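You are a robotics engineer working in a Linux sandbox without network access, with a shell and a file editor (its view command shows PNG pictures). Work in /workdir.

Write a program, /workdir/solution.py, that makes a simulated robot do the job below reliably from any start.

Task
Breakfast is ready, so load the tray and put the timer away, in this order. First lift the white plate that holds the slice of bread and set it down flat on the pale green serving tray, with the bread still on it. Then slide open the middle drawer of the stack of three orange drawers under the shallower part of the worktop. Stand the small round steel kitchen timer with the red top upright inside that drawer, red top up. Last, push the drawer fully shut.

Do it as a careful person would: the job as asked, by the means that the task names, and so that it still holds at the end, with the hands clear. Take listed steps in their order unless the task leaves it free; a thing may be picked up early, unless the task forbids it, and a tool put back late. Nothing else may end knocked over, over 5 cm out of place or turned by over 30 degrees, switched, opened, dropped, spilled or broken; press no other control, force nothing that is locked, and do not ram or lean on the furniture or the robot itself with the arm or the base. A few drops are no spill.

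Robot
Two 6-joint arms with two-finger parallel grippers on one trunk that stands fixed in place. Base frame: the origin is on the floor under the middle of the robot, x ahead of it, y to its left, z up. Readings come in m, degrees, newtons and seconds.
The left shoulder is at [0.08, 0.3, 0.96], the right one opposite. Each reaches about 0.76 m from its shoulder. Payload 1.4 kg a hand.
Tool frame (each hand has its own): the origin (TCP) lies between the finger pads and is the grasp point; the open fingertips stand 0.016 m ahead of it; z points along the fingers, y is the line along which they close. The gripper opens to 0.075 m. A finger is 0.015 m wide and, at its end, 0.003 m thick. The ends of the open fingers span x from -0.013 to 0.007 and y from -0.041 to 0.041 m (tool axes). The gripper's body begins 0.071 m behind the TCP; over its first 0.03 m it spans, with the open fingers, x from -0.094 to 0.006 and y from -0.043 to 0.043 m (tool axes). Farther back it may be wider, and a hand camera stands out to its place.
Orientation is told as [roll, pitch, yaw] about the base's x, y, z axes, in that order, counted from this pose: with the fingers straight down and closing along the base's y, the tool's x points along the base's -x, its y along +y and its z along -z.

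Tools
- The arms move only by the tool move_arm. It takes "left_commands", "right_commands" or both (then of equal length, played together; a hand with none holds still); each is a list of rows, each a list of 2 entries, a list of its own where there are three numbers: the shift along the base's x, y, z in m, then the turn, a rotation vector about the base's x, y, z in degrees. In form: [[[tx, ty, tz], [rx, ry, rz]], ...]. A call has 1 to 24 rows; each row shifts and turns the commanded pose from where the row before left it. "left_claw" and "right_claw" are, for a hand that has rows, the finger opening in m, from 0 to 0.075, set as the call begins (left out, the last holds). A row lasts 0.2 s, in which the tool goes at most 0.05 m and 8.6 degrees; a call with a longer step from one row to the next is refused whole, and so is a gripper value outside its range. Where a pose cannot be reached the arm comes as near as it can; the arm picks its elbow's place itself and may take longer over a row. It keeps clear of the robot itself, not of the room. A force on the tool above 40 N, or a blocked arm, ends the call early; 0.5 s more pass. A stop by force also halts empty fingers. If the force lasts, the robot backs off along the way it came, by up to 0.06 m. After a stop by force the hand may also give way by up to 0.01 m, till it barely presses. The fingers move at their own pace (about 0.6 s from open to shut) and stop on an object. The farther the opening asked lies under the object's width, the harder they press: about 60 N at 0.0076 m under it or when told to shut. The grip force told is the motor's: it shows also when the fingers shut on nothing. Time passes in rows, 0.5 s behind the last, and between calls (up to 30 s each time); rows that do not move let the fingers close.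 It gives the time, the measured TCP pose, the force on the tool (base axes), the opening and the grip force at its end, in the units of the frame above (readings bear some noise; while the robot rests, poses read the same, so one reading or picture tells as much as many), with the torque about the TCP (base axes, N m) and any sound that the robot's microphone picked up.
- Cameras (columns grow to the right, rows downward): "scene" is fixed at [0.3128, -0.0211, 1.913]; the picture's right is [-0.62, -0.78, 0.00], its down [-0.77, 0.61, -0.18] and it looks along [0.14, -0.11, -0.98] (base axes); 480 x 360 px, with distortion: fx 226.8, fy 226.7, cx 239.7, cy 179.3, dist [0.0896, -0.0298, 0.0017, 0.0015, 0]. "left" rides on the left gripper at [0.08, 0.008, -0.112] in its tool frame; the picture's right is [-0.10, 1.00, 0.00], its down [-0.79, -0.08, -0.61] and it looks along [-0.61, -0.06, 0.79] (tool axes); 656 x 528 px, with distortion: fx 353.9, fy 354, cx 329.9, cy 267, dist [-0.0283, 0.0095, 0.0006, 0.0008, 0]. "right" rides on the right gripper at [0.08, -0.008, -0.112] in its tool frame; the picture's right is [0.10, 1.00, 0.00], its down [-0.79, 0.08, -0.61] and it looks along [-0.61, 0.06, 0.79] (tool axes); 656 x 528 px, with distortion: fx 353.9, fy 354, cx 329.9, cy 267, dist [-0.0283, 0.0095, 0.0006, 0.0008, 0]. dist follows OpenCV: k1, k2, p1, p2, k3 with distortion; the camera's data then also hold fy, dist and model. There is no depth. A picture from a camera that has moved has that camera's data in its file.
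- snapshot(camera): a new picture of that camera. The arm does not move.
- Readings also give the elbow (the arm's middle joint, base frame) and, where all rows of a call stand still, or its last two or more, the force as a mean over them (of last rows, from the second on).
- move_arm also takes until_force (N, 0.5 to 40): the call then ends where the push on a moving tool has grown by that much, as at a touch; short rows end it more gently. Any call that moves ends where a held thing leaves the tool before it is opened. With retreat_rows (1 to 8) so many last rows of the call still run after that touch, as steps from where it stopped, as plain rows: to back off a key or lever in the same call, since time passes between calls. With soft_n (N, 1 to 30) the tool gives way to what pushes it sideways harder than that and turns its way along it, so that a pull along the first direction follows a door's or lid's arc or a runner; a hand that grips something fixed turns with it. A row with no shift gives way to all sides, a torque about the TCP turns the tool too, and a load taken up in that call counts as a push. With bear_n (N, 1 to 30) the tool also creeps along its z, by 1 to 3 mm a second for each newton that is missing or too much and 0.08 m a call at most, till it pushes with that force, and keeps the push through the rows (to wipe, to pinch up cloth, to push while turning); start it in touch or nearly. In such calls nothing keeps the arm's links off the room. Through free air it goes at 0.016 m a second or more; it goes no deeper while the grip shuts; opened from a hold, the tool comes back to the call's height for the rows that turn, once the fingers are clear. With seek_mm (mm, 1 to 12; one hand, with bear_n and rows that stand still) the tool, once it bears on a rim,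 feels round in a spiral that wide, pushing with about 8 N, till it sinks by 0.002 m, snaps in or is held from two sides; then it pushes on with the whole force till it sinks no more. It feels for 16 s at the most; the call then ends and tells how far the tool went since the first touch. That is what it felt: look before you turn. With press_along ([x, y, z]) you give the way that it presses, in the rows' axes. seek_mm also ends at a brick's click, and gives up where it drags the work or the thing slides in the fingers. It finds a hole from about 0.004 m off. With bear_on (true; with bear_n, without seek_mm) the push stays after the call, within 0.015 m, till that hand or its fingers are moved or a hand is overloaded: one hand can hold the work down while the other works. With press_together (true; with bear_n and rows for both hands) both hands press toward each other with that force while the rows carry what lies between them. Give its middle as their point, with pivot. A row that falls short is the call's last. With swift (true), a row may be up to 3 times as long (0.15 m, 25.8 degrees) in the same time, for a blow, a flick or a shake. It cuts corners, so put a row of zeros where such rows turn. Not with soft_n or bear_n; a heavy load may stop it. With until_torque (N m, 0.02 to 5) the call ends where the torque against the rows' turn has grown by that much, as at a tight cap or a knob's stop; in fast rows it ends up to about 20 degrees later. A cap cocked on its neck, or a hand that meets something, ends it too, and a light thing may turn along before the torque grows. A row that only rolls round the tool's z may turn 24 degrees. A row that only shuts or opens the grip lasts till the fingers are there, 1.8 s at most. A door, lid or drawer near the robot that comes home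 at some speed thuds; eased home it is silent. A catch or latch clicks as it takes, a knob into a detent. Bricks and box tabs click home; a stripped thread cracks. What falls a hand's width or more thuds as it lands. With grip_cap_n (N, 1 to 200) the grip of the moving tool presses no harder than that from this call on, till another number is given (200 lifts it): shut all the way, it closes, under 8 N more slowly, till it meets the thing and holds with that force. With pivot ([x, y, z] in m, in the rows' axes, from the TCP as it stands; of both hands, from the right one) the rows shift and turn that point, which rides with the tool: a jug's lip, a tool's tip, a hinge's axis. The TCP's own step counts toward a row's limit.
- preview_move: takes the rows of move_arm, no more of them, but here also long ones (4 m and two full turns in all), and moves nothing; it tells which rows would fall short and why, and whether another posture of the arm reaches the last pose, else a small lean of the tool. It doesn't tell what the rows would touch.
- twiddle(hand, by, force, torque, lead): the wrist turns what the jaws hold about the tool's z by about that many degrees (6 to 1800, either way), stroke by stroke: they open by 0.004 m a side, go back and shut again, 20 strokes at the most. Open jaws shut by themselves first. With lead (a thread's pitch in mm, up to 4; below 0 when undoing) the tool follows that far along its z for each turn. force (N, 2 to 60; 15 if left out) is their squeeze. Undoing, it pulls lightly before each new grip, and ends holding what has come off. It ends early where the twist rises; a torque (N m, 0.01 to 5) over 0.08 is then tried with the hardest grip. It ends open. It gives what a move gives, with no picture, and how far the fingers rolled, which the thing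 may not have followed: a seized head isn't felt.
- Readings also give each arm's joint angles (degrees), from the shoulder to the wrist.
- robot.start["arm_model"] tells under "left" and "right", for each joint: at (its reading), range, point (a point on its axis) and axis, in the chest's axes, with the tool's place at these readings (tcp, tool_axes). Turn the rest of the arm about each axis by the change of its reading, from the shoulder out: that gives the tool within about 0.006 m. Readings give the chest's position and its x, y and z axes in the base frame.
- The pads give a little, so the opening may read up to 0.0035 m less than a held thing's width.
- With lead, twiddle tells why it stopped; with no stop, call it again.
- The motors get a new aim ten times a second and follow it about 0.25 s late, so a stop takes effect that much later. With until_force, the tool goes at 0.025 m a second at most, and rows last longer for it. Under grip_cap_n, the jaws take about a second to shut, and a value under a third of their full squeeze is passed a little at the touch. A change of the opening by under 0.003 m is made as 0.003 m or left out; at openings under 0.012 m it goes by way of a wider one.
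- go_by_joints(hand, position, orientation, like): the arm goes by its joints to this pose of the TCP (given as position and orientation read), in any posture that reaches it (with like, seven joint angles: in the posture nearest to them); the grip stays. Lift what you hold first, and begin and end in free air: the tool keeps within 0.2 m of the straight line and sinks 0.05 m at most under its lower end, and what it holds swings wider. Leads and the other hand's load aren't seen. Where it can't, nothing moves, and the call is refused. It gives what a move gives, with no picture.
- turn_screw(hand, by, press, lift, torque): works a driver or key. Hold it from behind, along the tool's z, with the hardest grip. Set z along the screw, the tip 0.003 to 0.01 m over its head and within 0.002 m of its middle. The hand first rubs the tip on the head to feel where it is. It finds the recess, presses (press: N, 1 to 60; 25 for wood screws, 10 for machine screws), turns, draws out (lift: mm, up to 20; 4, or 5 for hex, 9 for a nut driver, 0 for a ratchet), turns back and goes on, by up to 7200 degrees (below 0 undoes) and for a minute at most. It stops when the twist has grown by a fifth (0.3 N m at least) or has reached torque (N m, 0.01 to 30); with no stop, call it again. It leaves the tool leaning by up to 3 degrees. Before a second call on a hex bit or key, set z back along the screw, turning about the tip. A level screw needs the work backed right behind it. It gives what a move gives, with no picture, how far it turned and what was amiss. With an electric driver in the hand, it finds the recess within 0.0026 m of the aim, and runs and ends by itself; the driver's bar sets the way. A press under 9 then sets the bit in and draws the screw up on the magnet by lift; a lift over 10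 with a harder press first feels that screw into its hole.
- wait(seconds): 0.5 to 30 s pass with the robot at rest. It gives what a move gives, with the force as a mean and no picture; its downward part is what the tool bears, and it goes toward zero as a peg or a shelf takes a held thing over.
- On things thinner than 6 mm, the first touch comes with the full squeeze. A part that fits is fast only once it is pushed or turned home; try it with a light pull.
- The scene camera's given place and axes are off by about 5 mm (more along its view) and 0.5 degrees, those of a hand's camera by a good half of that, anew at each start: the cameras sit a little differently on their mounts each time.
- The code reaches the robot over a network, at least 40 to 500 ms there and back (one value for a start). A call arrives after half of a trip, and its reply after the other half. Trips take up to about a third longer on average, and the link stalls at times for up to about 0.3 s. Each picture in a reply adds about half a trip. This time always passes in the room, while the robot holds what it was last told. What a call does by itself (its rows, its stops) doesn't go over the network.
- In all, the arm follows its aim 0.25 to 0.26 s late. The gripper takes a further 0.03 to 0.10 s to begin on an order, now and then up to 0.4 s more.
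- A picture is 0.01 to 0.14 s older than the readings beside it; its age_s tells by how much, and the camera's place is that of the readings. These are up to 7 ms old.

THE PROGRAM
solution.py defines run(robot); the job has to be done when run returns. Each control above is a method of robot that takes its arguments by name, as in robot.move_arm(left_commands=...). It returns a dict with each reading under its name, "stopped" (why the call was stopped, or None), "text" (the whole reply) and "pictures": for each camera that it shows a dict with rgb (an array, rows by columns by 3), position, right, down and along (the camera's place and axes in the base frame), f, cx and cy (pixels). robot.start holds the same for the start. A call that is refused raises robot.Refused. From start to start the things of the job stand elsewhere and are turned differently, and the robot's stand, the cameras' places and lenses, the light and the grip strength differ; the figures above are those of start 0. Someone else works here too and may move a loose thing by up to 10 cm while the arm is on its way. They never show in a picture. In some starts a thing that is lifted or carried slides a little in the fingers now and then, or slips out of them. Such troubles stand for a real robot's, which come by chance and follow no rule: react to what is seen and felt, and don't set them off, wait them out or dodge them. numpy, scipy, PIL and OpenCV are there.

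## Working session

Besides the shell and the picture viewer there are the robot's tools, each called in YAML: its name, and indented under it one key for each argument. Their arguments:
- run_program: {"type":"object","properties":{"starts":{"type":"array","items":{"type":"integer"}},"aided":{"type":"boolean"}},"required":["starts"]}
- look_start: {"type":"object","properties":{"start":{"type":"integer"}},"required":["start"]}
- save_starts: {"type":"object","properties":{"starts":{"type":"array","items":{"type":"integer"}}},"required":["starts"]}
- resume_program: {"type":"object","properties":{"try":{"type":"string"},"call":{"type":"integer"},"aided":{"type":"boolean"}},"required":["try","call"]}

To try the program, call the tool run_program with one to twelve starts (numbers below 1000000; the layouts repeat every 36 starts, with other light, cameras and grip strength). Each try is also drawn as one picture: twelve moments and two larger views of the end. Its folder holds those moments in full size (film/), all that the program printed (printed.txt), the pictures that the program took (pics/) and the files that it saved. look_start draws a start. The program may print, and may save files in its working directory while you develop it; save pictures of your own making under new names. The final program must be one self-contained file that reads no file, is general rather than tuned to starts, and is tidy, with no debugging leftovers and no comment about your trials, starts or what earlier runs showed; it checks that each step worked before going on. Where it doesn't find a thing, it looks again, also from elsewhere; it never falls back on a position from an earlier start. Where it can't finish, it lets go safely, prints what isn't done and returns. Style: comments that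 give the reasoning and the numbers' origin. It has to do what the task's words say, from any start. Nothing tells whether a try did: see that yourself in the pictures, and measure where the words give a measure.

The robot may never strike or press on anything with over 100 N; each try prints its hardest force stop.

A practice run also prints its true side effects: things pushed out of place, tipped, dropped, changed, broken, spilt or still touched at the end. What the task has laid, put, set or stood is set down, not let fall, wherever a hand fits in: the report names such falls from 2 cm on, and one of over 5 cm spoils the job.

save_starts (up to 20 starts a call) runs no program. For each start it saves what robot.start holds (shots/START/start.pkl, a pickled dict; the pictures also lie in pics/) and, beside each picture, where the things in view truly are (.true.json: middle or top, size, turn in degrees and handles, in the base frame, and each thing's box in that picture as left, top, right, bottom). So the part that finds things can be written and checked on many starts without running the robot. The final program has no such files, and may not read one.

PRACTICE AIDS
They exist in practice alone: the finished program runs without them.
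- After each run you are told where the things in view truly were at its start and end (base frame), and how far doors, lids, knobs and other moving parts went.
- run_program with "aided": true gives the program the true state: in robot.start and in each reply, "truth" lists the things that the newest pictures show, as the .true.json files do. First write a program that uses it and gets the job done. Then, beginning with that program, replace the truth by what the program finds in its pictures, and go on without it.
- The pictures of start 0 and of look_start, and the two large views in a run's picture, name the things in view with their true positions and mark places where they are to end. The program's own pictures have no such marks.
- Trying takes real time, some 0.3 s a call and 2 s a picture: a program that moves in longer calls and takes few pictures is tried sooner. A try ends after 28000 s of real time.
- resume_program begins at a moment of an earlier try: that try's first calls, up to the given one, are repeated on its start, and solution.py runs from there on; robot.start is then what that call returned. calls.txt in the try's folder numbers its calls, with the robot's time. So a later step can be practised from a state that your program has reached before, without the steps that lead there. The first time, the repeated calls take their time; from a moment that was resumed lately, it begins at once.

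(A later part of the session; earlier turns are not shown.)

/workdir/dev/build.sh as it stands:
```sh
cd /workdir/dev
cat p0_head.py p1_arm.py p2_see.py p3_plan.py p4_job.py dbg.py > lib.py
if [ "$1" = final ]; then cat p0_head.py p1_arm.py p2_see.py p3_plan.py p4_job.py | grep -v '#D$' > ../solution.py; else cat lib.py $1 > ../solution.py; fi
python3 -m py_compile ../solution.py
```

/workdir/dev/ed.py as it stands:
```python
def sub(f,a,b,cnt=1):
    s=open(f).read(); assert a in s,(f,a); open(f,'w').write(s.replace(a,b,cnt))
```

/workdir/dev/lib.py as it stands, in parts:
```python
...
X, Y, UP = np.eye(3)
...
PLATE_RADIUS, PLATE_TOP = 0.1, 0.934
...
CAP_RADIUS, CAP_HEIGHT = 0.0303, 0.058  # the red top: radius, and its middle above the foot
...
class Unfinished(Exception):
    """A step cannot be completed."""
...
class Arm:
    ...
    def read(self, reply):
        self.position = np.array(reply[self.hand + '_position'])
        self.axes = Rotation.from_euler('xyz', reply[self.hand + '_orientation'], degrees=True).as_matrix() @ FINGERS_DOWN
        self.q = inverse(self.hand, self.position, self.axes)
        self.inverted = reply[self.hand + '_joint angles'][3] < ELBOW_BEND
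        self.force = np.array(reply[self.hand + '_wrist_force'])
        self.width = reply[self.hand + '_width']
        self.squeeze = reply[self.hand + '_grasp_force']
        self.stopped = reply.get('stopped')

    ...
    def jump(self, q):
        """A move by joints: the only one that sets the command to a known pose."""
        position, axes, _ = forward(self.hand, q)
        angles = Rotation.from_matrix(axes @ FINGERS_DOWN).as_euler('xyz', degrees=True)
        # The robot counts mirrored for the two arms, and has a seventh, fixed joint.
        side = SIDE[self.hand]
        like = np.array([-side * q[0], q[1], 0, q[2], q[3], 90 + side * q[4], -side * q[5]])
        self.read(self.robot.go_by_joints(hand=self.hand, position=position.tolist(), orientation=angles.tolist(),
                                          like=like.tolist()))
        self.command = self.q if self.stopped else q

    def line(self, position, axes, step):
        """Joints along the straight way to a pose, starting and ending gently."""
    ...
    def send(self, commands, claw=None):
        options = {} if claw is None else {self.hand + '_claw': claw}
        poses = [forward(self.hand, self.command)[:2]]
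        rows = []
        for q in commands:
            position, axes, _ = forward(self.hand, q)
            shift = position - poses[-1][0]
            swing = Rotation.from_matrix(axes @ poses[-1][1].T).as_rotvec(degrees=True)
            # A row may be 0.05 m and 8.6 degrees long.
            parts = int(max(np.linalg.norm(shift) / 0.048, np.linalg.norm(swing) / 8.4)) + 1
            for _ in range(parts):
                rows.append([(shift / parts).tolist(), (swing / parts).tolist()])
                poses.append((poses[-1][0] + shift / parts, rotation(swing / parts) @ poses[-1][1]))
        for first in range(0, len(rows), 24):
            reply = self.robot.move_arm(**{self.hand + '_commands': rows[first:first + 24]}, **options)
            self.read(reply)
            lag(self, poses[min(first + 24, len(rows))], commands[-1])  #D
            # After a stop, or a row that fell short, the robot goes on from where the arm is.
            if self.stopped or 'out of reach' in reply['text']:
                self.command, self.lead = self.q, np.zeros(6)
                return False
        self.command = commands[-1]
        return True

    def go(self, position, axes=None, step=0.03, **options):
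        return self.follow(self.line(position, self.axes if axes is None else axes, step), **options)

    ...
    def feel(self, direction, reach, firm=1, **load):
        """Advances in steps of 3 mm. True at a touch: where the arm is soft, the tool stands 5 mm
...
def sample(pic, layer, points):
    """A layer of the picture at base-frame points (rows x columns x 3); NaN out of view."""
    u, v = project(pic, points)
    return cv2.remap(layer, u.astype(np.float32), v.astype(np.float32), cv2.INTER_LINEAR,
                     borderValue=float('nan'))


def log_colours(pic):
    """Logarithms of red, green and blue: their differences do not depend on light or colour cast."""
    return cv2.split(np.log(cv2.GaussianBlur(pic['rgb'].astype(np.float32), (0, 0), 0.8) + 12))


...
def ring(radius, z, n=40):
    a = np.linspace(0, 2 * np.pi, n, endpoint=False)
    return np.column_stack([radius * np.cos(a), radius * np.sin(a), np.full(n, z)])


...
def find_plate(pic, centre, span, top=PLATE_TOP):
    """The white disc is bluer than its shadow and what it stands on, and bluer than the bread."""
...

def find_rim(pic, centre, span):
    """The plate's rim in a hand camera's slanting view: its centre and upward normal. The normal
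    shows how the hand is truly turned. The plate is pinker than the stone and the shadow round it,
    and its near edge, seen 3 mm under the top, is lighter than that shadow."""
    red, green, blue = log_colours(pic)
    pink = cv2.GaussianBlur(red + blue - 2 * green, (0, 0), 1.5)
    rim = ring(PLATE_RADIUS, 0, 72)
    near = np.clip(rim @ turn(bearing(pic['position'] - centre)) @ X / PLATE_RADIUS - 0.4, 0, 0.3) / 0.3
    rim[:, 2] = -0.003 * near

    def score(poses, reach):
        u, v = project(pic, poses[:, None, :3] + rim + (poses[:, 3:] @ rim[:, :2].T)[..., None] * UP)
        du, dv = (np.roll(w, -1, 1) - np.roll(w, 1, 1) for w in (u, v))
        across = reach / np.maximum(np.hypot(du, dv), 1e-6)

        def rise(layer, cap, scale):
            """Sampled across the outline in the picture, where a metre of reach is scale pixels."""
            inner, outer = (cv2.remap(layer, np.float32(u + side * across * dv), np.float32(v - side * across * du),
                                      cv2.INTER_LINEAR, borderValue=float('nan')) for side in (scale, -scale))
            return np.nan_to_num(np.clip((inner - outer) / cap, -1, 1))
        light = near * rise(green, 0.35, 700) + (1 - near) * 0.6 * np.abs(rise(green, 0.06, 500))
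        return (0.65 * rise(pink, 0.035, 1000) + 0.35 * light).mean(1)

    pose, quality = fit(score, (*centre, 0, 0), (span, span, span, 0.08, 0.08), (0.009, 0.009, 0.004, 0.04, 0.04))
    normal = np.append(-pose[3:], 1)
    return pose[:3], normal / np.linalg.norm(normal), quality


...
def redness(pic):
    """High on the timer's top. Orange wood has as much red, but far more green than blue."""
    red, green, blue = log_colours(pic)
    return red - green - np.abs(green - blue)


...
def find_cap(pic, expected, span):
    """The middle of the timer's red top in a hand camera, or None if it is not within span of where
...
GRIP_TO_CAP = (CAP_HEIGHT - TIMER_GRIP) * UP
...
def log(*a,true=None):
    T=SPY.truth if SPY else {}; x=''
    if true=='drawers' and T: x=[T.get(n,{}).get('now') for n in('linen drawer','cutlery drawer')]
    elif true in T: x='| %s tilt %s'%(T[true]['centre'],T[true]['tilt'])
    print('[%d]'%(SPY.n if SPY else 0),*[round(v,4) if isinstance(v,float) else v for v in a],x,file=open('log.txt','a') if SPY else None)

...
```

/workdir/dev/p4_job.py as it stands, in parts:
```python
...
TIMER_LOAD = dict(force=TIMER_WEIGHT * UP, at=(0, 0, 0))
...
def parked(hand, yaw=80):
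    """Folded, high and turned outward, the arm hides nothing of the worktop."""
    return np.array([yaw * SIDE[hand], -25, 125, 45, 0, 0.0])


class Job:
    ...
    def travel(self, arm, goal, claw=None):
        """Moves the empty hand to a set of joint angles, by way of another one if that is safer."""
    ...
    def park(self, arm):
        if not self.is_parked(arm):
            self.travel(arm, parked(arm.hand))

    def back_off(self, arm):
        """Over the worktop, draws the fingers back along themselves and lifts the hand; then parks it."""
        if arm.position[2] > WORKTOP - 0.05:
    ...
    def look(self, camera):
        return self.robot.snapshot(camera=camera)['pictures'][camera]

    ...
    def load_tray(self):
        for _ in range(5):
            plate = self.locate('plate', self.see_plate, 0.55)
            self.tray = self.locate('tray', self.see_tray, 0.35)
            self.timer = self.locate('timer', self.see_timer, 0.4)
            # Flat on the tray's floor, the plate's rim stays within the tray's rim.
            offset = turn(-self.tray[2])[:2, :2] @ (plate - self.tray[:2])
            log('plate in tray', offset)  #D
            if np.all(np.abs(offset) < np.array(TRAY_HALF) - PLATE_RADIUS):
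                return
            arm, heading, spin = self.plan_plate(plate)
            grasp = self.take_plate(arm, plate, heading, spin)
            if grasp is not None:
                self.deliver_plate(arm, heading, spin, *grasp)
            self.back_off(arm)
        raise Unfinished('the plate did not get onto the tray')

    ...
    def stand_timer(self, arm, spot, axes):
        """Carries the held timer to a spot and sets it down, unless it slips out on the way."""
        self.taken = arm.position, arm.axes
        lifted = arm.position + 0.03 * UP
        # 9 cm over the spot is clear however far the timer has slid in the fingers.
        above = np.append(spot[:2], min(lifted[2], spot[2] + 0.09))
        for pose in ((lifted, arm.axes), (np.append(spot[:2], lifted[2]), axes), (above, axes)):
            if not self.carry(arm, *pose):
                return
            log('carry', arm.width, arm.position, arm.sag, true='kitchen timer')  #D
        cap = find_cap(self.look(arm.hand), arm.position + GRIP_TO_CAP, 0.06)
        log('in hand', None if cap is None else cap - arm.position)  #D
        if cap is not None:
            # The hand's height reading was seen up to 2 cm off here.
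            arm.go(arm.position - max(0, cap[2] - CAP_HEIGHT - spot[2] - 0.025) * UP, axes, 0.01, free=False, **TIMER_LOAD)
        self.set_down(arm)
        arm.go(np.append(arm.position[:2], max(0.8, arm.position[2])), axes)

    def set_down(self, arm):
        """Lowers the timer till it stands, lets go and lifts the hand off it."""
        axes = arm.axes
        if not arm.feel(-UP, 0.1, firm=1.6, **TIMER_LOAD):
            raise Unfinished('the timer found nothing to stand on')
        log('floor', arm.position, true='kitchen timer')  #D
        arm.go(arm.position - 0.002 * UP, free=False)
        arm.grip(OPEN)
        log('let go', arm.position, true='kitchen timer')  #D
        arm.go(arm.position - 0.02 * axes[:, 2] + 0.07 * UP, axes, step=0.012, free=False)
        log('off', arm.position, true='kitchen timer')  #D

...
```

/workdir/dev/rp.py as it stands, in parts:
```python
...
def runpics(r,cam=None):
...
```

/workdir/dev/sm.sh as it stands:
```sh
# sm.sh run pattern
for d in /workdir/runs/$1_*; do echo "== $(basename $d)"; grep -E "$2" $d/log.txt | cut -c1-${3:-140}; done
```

```bash
cd /workdir/runs; grep -A1 -E "^(11[3-9]|12[0-9]|13[0-7]) " 041_start1013/trace.txt | grep -v '^--' | cut -c1-200 | sed 's/move_arm//'; cd ../dev; cat side.py | head -30; cat rp.py
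```

```text
113  left 3 t 192.4 p [0.3586, 0.3379, 0.6557] q [1.2, 48.8, 0.0, 145.4, -33.8, 90.0, -90.6] F [-0.9, -0.4, -2.8] w 0.0749
   lag 0.006 [0.004 0.001 0.003] ang 0.7 [ 0.1 -0.6 -0.3  0.3  0.2  0.1] None
114  left 3 t 194.0 p [0.3497, 0.3383, 0.6547] q [1.2, 48.2, 0.0, 145.6, -31.9, 90.2, -86.9] F [1.3, -3.9, 3.1] w 0.0355
   lag 0.014 [0.013 0.001 0.004] ang 4.3 [ 0.1 -0.1 -0.5 -1.5  0.   3.9] None
115  left 3 t 195.8 p [0.3495, 0.3378, 0.6549] q [1.3, 48.1, 0.0, 145.5, -31.5, 90.3, -86.3] F [-0.2, 0.1, -0.2] w 0.0749
   lag 0.014 [0.014 0.001 0.004] ang 4.8 [ 0.3  0.1 -0.3 -2.  -0.   4.4] None
116  left 5 t 197.5 p [0.3586, 0.3385, 0.728] q [1.1, 27.3, 0.0, 146.0, -10.6, 90.2, -86.7] F [0.7, -0.9, -2.6] w 0.0749
   lag 0.013 [-0.013 -0.001 -0.002] ang 0.3 [-0.2 -0.7  3.1 -2.5  0.1 -0.5] None
117  left 24 t 203.2 p [0.2089, 0.5622, 0.9321] q [-56.8, -10.8, 0.0, 128.2, 32.3, 91.4, -20.0] F [3.0, 0.4, -1.5] w 0.0749
   lag 0.014 [-0.013  0.002  0.   ] ang 1.1 [ 23.3 -14.8  -3.9  13.7  -1.6 -20.1] None
118  left 8 t 205.6 p [0.1201, 0.556, 0.9994] q [-75.7, -24.7, 0.0, 123.6, 46.1, 92.5, 2.8] F [1.6, -0.6, -3.8] w 0.0749
   lag 0.015 [-0.015 -0.    -0.001] ang 1.1 [ 4.3 -1.1  0.9 -0.2 -2.5  2.4] None
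120  left 24 t 216.7 p [0.5702, 0.0942, 1.0583] q [21.5, 33.0, 0.0, 53.9, 46.3, 87.3, -3.8] F [3.9, -1.4, 3.4] w 0.0749
   lag 0.016 [-0.014 -0.003 -0.008] ang 0.7 [-0.8 -3.5  7.1 -3.   0.3 -0.7] None
121  left 7 t 218.9 p [0.5457, 0.066, 1.0246] q [25.9, 26.2, 0.0, 73.1, 32.1, 90.7, 0.1] F [4.0, -1.0, 3.8] w 0.0749
   lag 0.015 [-0.015 -0.002 -0.001] ang 1.0 [-0.9 -3.6  5.8 -2.8  0.4 -1.3] None
122  left 4 t 220.4 p [0.5413, 0.0632, 1.0085] q [26.0, 27.4, 0.0, 73.6, 32.8, 89.3, 0.0] F [-6.7, 3.6, -2.1] w 0.0749
   lag 0.018 [-0.015 -0.001 -0.01 ] ang 1.0 [-0.8 -2.4  5.3 -2.   0.2 -0.6] None
124  left 5 t 222.7 p [0.5515, 0.0607, 0.9833] q [26.1, 28.7, 0.0, 78.2, 25.4, 90.5, 0.0] F [-2.8, 2.0, -0.5] w 0.0749
   lag 0.018 [-0.014 -0.001 -0.01 ] ang 0.6 [-0.8 -2.3  5.4 -2.6  0.5 -0.8] None
125  left 3 t 224.0 p [0.547, 0.0614, 0.9778] q [26.0, 28.9, 0.0, 78.3, 26.6, 89.8, 0.3] F [-0.2, 0.7, 0.0] w 0.0749
   lag 0.019 [-0.016  0.001 -0.011] ang 1.3 [-0.5 -2.3  5.4 -1.9 -0.1 -1. ] None
127  left 5 t 226.2 p [0.5755, 0.0512, 0.9631] q [25.7, 35.5, 0.0, 72.0, 25.0, 89.6, -0.2] F [-6.8, 2.6, -0.7] w 0.0749
   lag 0.011 [-0.009  0.001 -0.005] ang 0.6 [-0.3 -2.5  5.5 -3.6  0.2 -0.3] None
128  left 3 t 227.6 p [0.5756, 0.0488, 0.9638] q [26.0, 35.4, 0.0, 72.4, 24.2, 89.9, -0.2] F [3.0, -0.8, -0.1] w 0.0749
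   lag 0.013 [-0.013  0.     0.003] ang 1.1 [-0.8 -3.8  5.9 -3.2  1.  -0.7] None
129  left 3 t 229.0 p [0.5733, 0.0548, 0.9572] q [25.7, 35.4, 0.0, 73.2, 24.8, 90.4, -0.2] F [0.3, -0.5, 1.3] w 0.0749
   lag 0.016 [-0.013  0.003 -0.009] ang 1.3 [-0.3 -2.3  5.2 -2.1  0.5 -1.2] None
130  left 3 t 230.3 p [0.5719, 0.0493, 0.9571] q [26.0, 35.5, 0.0, 73.2, 24.4, 89.6, 0.1] F [1.7, 0.2, 0.8] w 0.0749
   lag 0.014 [-0.012 -0.003 -0.007] ang 0.7 [-0.8 -2.3  5.3 -3.1  0.1 -1. ] None
132  left 7 t 233.0 p [0.6017, 0.0352, 0.9373] q [26.1, 43.7, 0.0, 64.7, 23.7, 90.3, 0.1] F [-5.7, 2.5, -0.3] w 0.0749
   lag 0.014 [-0.012 -0.002 -0.007] ang 0.5 [-0.7 -2.3  5.4 -3.   0.6 -0.9] None
133  left 3 t 234.5 p [0.6022, 0.0354, 0.9373] q [26.1, 43.7, 0.0, 64.7, 23.5, 90.5, 0.2] F [-1.9, 1.8, 0.6] w 0.0605
   lag 0.014 [-0.012 -0.002 -0.007] ang 0.5 [-0.7 -2.3  5.4 -2.8  0.5 -0.9] None
134  left 4 t 236.1 p [0.6049, 0.0348, 0.9786] q [26.0, 44.1, 0.0, 54.9, 32.4, 90.4, 0.2] F [-7.9, 4.7, -4.4] w 0.0605
   lag 0.013 [-0.008 -0.005  0.009] ang 2.6 [-0.8 -4.   6.4 -4.9  0.6 -0.9] None
135  left 3 t 237.5 p [0.6099, 0.0326, 0.9826] q [26.2, 43.9, 0.0, 55.3, 30.5, 90.9, 0.3] F [6.8, -2.3, 0.7] w 0.0605
   lag 0.014 [-0.008 -0.004  0.011] ang 3.2 [-0.8 -4.5  7.1 -5.7  0.5 -0.7] None
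136  left 3 t 238.8 p [0.6101, 0.0312, 0.9836] q [26.1, 43.9, 0.0, 55.3, 30.3, 90.2, 0.0] F [8.6, -4.5, -0.4] w 0.0605
   lag 0.018 [-0.009 -0.005  0.015] ang 3.4 [-0.7 -5.   7.3 -5.7 -0.  -0.4] None
137  left 3 t 240.3 p [0.6106, 0.0315, 0.9834] q [26.2, 43.9, 0.0, 55.5, 29.9, 90.8, 0.3] F [0.2, -0.7, -3.3] w 0.0605
   lag 0.022 [-0.009 -0.003  0.02 ] ang 3.7 [-0.7 -5.4  6.9 -5.2  0.4 -0.9] None
import sys,glob
from PIL import Image,ImageDraw
# side.py run cols scale rot pattern...
r,cols,sc,rot=sys.argv[1],int(sys.argv[2]),float(sys.argv[3]),int(sys.argv[4])
d=glob.glob('/workdir/runs/%s_*'%r)[0] if '_' not in r else '/workdir/runs/'+r
fs=[f for p in sys.argv[5:] for f in sorted(glob.glob(d+'/pics/'+p+'.png')) if '000_' not in f]
ims=[]
for f in fs:
    a=Image.open(f).convert('RGB')
    if 'scene' not in f: a=a.rotate(rot,expand=True); a=a.resize((int(a.width*sc),int(a.height*sc)),Image.LANCZOS)
    ImageDraw.Draw(a).text((3,3),f.split('/')[-1],fill=(0,255,255)); ims.append(a)
w=max(a.width for a in ims); h=max(a.height for a in ims)
W=Image.new('RGB',(w*cols,h*((len(ims)+cols-1)//cols)))
for i,a in enumerate(ims): W.paste(a,(w*(i%cols),h*(i//cols)))
W.save('/workdir/pics/t.png')
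import glob,json,pickle,numpy as np
from PIL import Image
def runpics(r,cam=None):
    d=glob.glob('/workdir/runs/%s_*'%r)[0] if '_' not in r else '/workdir/runs/'+r
    P=pickle.load(open(d+'/pics.pkl','rb')); out=[]
    for c in ('scene','left','right'):
        fs=[f for f in sorted(glob.glob(d+'/pics/*_%s.png'%c),key=lambda f:int(f.split('/')[-1].split('_')[0])) if '/000_' not in f]
        ps=[p for p in P if p[1]==c]
        for f,p in zip(fs[-len(ps):],ps):
            pic=dict(p[2]); pic['rgb']=np.array(Image.open(f).convert('RGB')); out.append((p[0],c,pic,p[3],p[4],f))
    return sorted([o for o in out if cam in (None,o[1])],key=lambda o:o[0])
```

```bash
cd /workdir/runs; grep -E "^ *11[345]\b" 041_start1013/calls.txt | cut -c1-400; grep -h "TXT" 0[234]*/log.txt | grep -v heard | cut -c1-170 | sort | uniq | head -20; bash ../dev/sm.sh 041 'squeeze|in hand|round|floor|home' 110; cd ../dev; ls ../runs/041_start1021/pics | grep left | tail -4
```

```text
113 192.4 s move_arm
114 194.0 s move_arm
115 195.8 s move_arm
[115] TXT left hand out of reach, approached as far as the arm can: row 1 (row 1: the arm can't take that pose from this posture; short by 0.0 m and 4.0 degrees 
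== 041_start1008
[113] squeeze 0.0316 60.1 0.3751 [0.3682, -0.0]
[139] round [-0.7188  0.1613  7.5302] 65.1172 | [0.589, -0.19, 0.931] tilt 0
[145] in hand [0.0018 0.0019 0.0348] 
[159] floor [ 0.5567 -0.107   0.9243] | [0.551, -0.105, 0.932] tilt 2
[181] round [ 2.0463 -1.313   7.5456] 52.6605 | [0.55, -0.105, 0.931] tilt 0
[187] in hand [ 0.0048 -0.004   0.0371] 
[200] floor [0.5536 0.186  0.4717] | [0.553, 0.186, 0.47] tilt 2
[219] home [0.1765 0.2488 0.6511] [-15.7, 1.7, 10.2] [-0.0, -0.0]
== 041_start1009
[116] squeeze 0.0208 50.1 0.3702 [0.37, -0.0]
[128] round [-1.8976 -1.0819  2.4843] 84.2842 | [0.495, 0.24, 0.931] tilt 0
[133] in hand [-0.0068 -0.004   0.0303] 
[147] floor [0.5026 0.5303 0.4749] | [0.496, 0.516, 0.47] tilt 1
[167] home [0.1522 0.251  0.6856] [-10.9, -2.2, 7.7] [-0.0, -0.0]
== 041_start1011
[88] squeeze 0.0328 57.6 0.3751 [0.3721, -0.0]
[103] round [-1.2646  1.2301  4.289 ] 124.3327 | [0.378, -0.322, 0.931] tilt 0
[110] in hand [0.0056 0.0002 0.0327] 
[125] floor [ 0.5587 -0.1161  0.4711] | [0.561, -0.118, 0.47] tilt 1
[146] home [0.1544 0.1329 0.6663] [-6.5, 1.3, 3.5] [0.004, -0.0]
== 041_start1012
[92] squeeze 0.0213 50.6 0.343 [0.34, -0.0]
[110] round [-0.801   4.1606 -1.4833] 50.9571 | [0.495, -0.16, 0.931] tilt 0
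[119] in hand [ 0.0065 -0.0076  0.0437] 
[130] floor [0.5227 0.1468 0.4718] | [0.525, 0.147, 0.47] tilt 3
[151] home [0.1754 0.2443 0.673 ] [-16.1, 1.3, 8.6] [-0.0, -0.0]
== 041_start1013
[114] squeeze 0.0355 57.8 0.3827 [0.378, -0.0]
[132] round [ 7.0199 -3.1427 13.4321] 64.53 | [0.595, 0.04, 0.931] tilt 0
[144] in hand [-0.0025 -0.0078  0.0064] 
[166] floor [0.5928 0.3355 0.4752] | [0.584, 0.329, 0.47] tilt 3
[188] home [0.1584 0.2527 0.6576] [-30.5, 0.2, 16.8] [-0.0, -0.0]
== 041_start1021
[127] squeeze 0.0327 52.0 0.3745 [0.3658, -0.0]
[141] round [-0.1714 -1.7917  2.3472] 52.5529 | [0.545, -0.11, 0.931] tilt 0
[146] in hand None 
[196] floor [ 0.55   -0.1126  0.9196] | [0.54, -0.117, 0.931] tilt 0
== 041_start1028
[93] squeeze 0.0192 29.3 0.2878 [0.2837, -0.0]
[120] round [-0.7904  0.5997  1.0669] 24.1191 | [0.449, -0.24, 0.931] tilt 0
[131] in hand [0.0442 0.026  0.0564] 
[139] floor [0.4689 0.1629 0.467 ] | [0.471, 0.167, 0.47] tilt 2
[158] home [0.181  0.2469 0.6547] [-11.7, 1.1, 6.9] [-0.0, -0.0]
== 041_start1032
[133] squeeze 0.0192 40.3 0.365 [0.3736, -0.0]
[148] round [1.8359 2.2074 3.7701] 52.6411 | [0.545, 0.09, 0.931] tilt 0
[153] in hand [-0.0108 -0.0049  0.0309] 
[166] floor [0.5479 0.3938 0.4756] | [0.538, 0.387, 0.47] tilt 1
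[186] home [0.1612 0.2495 0.6806] [-12.9, -1.3, 8.6] [-0.0, -0.0]
167_left.json
167_left.png
175_left.json
175_left.png
```

```bash
cd /workdir/dev; cat > /tmp/v.py <<'EOF'
import sys; sys.path.insert(0,'/workdir/dev')
from lib import *; from rp import runpics
from PIL import Image
ims=[]
for r in ('041_start1021','041_start1028','041_start1013'):
    o=[p for p in runpics(r) if p[1]!='scene'][-1]
    pic=o[2]; L=redness(pic)
    print(r,o[0],(L>0.6).sum(),(L>0.3).sum(),L.max(), find_cap(pic,np.array(o[3][o[1]+'_position'])+GRIP_TO_CAP,1), o[3][o[1]+'_position'])
    ims.append(np.vstack([pic['rgb'],np.repeat(np.uint8(np.clip(L,0,1)*255)[...,None],3,2)]))
Image.fromarray(np.hstack(ims)).resize((1180,634)).save('/workdir/pics/t.png')
EOF
python3 /tmp/v.py
```

```text
041_start1021 146 14 1132 0.6744504 None [0.5447, 0.1874, 0.5451]
041_start1028 131 442 2208 0.9704883 [0.5077 0.1885 0.5983] [0.4635, 0.1625, 0.5419]
041_start1013 144 785 3384 1.2693508 [0.5725 0.3296 0.55  ] [0.575, 0.3374, 0.5436]
```

View /workdir/pics/t.png

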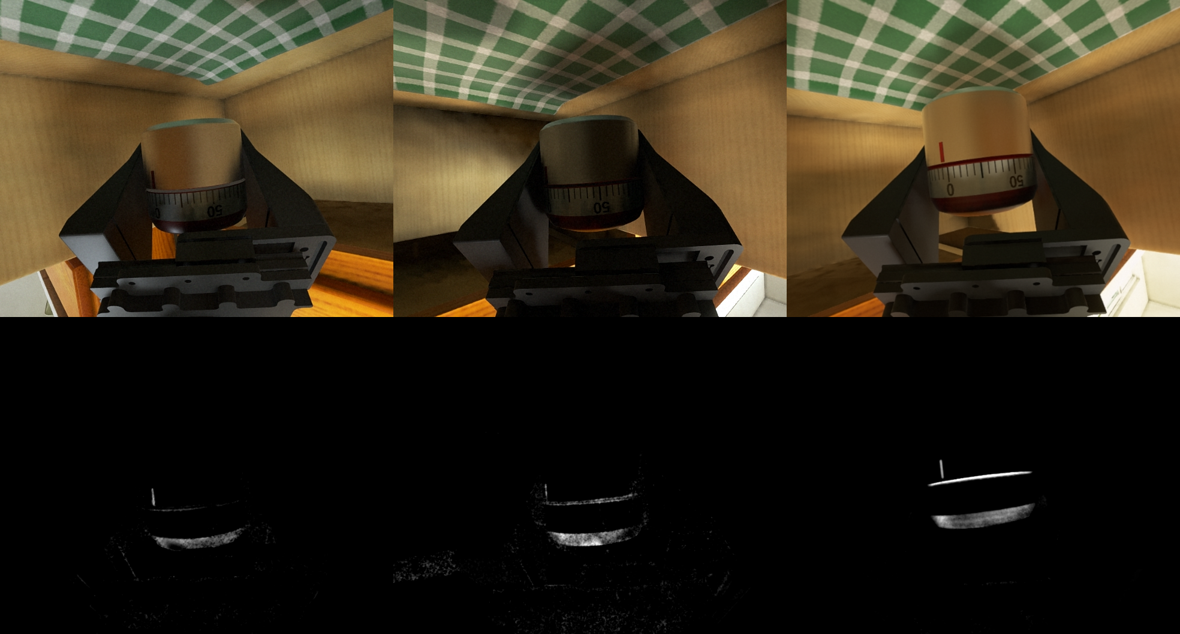

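```bash
cd /workdir/runs; sed -n '/half shut/,$p' 041_start1011/log.txt | cut -c1-130; grep -E "front" 041_start1011/log.txt | head -1;  grep -A1 -E "^(18[6-9]) " 041_start1013/trace.txt | cut -c1-200
```

```text
[138] half shut [0.0759 0.1329 0.6645] [0.1581, -0.0]
[142] before [-0.0404  0.1306  0.6682] [0.1581, -0.0]
[144] pushed [0.1253 0.1317 0.6663] [0.0324, -0.0]
[146] home [0.1544 0.1329 0.6663] [-6.5, 1.3, 3.5] [0.004, -0.0]
[150]       feel 0.003 0.0033 [ 0.5645 -0.2308  0.6251] [-2.9 -0.6  2.7] 
[151]       feel 0.006 0.0064 [ 0.5667 -0.2329  0.6257] [-6.9 -3.8  6. ] 
[152]       feel 0.009 0.0091 [ 0.5677 -0.2358  0.6262] [-3.8  0.1  4. ] 
[153]       feel 0.012 0.012 [ 0.5704 -0.2372  0.6265] [-2.9 -0.4  3.7] 
[154]       feel 0.015 0.0146 [ 0.5723 -0.2389  0.6255] [-5.4 -1.3  5.3] 
[155]       feel 0.018 0.018 [ 0.5751 -0.2409  0.6264] [-7.7 -3.3  5.4] 
[156]       feel 0.021 0.0213 [ 0.5774 -0.2434  0.6262] [-4.7 -1.4  5.6] 
[157]       feel 0.024 0.0235 [ 0.5784 -0.2454  0.626 ] [-6.6 -1.3  4.4] 
[158]       feel 0.027 0.0245 [ 0.5794 -0.2459  0.6259] [-7.9 -0.7  4.2] 
[159]       feel 0.03 0.025 [ 0.5797 -0.2463  0.6257] [-6.5 -0.2  4.6] 
[160] TXT heard: thud 
[160]       feel 0.033 0.0277 [ 0.5816 -0.2482  0.6251] [-7.1 -0.5  5. ] 
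[161]       feel 0.036 0.0287 [ 0.5821 -0.2491  0.6252] [-7.5  2.1  4. ] 
[162]       feel 0.039 0.029 [ 0.5821 -0.2495  0.625 ] [-11.2   0.2   7. ] 
[162] front [0.1587 0.1308 0.6508] [-11.2, 0.2, 7.0] [-0.0, -0.0]
[164] travel right [-80. -25. 125.  45.   0.   0.] [ 23. -10. 111.  37. -35.  -4.] 
[42] front [0.1581 0.1255 0.6499] [-9.4, 0.8, 5.7] [-0.0, 0.0]
186 move_arm left 13 t 331.4 p [0.6643, 0.3364, 0.6334] q [0.8, 86.9, 0.0, 81.5, -50.4, 90.2, -90.0] F [-5.3, 0.4, 4.4] w 0.0749
   lag 0.018 [-0.014 -0.    -0.01 ] ang 0.9 [ 0.2  0.5  2.9 -2.9 -0.8 -0.2] None
187 move_arm left 24 t 337.1 p [0.6881, 0.3336, 0.6332] q [1.1, 90.0, 0.0, 72.6, -45.1, 90.5, -90.2] F [-7.1, -0.1, 5.7] w 0.0749
   lag 0.019 [-0.015 -0.003 -0.011] ang 1.4 [-0.2  1.4 -0.8  0.4 -1.  -0.3] None
188 move_arm left 12 t 340.3 p [0.6921, 0.3362, 0.6311] q [1.5, 92.1, 0.0, 69.5, -45.2, 93.2, -90.4] F [-30.5, 0.2, 16.8] w 0.0749
   lag 0.015 [-0.008 -0.007 -0.01 ] ang 4.1 [ 0.3 -0.7  2.2  0.5 -3.8 -0.5] None
189 move_arm left 5 t 342.1 p [0.6688, 0.3336, 0.6298] q [0.9, 88.1, 0.0, 79.3, -49.4, 89.8, -90.0] F [5.3, -1.4, -8.3] w 0.0749
   lag 0.011 [-0.009  0.002  0.006] ang 1.4 [ 0.3 -1.6  4.3 -3.8 -0.4 -0.7] None
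```

```bash
cd /workdir/dev; cat > /tmp/e.py <<'EOF'
from ed import sub
f='p4_job.py'
sub(f,'''        cap = find_cap(self.look(arm.hand), arm.position + GRIP_TO_CAP, 0.06)
        log('in hand', None if cap is None else cap - arm.position)  #D
        if cap is not None:
            # The hand's height reading was seen up to 2 cm off here.
            arm.go(arm.position - max(0, cap[2] - CAP_HEIGHT - spot[2] - 0.025) * UP, axes, 0.01, free=False, **TIMER_LOAD)
''','')
sub(f,"arm.feel(-UP, 0.1, firm","arm.feel(-UP, 0.14, firm")
sub(f,"9 cm over the spot is clear","8 cm over the spot is clear")
sub(f,"spot[2] + 0.09))","spot[2] + 0.08))")
sub(f,'''            self.travel(arm, parked(arm.hand))

''','''            self.travel(arm, parked(arm.hand))
            arm.jump(parked(arm.hand))

''')
sub('p1_arm.py','''        self.command = self.q if self.stopped else q
''','''        self.command = self.q if self.stopped else q
        self.sag, self.lead = np.zeros(6), np.zeros(6)
''')
sub('p2_see.py','''def find_rim(''','''def has_bread(pic, plate):
    """Whether a third of the plate's middle is browner than the china round it (by 0.3 in logs)."""
    red, _, blue = log_colours(pic)
    middle, china = (sample(pic, red - blue, np.append(plate, 0) + [ring(r, PLATE_TOP) for r in radii])
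                     for radii in ((0.02, 0.04, 0.06), (0.085,)))
    return np.nanpercentile(middle, 67) - np.nanpercentile(china, 25) > 0.1


def find_rim(''')
EOF
PYTHONPATH=. python3 /tmp/e.py && bash build.sh; cat > /tmp/v.py <<'EOF'
import sys,glob,os; sys.path.insert(0,'/workdir/dev')
from lib import *; from rp import runpics
for d in sorted(glob.glob('/workdir/runs/04[01]_*'))+sorted(glob.glob('/workdir/runs/02[678]_*')):
    r=os.path.basename(d)
    try: o=[p for p in runpics(r,'scene')][-1]
    except Exception as e: continue
    pic=o[2]; T=o[4].get('side plate')
    if not T: continue
    plate,q=find_plate(pic,np.array(T['centre']),0.04)
    red, _, blue = log_colours(pic)
    middle, china = (sample(pic, red - blue, np.append(plate, 0) + [ring(r, PLATE_TOP) for r in radii]) for radii in ((0.02, 0.04, 0.06), (0.085,)))
    print(r,round(q,2),round(np.nanpercentile(middle, 67) - np.nanpercentile(china, 25),3), round(np.nanpercentile(china, 75) - np.nanpercentile(china, 25),3),end=' | ')
EOF
python3 /tmp/v.py
```

```text
040_start1009 0.98 0.222 0.069 | 040_start1010 1.0 0.303 0.104 | 040_start1013 1.0 0.236 0.07 | 040_start1032 1.0 0.298 0.074 | 040_start1043 0.99 0.257 0.083 | 041_start1008 0.89 0.179 0.047 | 041_start1009 0.98 0.224 0.072 | 041_start1011 0.97 0.26 0.057 | 041_start1012 0.99 0.24 0.084 | 041_start1013 1.0 0.238 0.069 | 041_start1021 0.98 0.237 0.063 | 041_start1028 1.0 0.303 0.099 | 041_start1032 1.0 0.289 0.082 | 026_start0 0.99 0.284 0.073 | 026_start20 1.0 0.277 0.091 | 026_start4 1.0 0.26 0.053 | 027_start1009 0.26 0.067 0.06 | 027_start1010 1.0 0.296 0.101 | 027_start1011 0.97 0.27 0.066 | 027_start1032 0.9 0.289 0.101 | 027_start1039 0.98 0.255 0.063 | 027_start4 1.0 0.26 0.053 | 028_start1009 0.85 0.226 0.097 | 028_start1010 1.0 0.294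 0.099 | 028_start1013 1.0 0.231 0.069 | 028_start1021 0.98 0.234 0.059 | 028_start1032 0.88 0.292 0.104 | 028_start1043 0.99 0.265 0.098 | 
```

```bash
cd /workdir/dev; cat > /tmp/e.py <<'EOF'
from ed import sub
sub('p2_see.py',"(by 0.3 in logs)","(by about 0.25 in logs)")
sub('p4_job.py','''- PLATE_RADIUS):
                return
''','''- PLATE_RADIUS):
                if not has_bread(self.look('scene'), plate):
                    raise Unfinished('the bread is not on the plate')
                return
''')
EOF
PYTHONPATH=. python3 /tmp/e.py && bash build.sh
```

```text
(no output)
```

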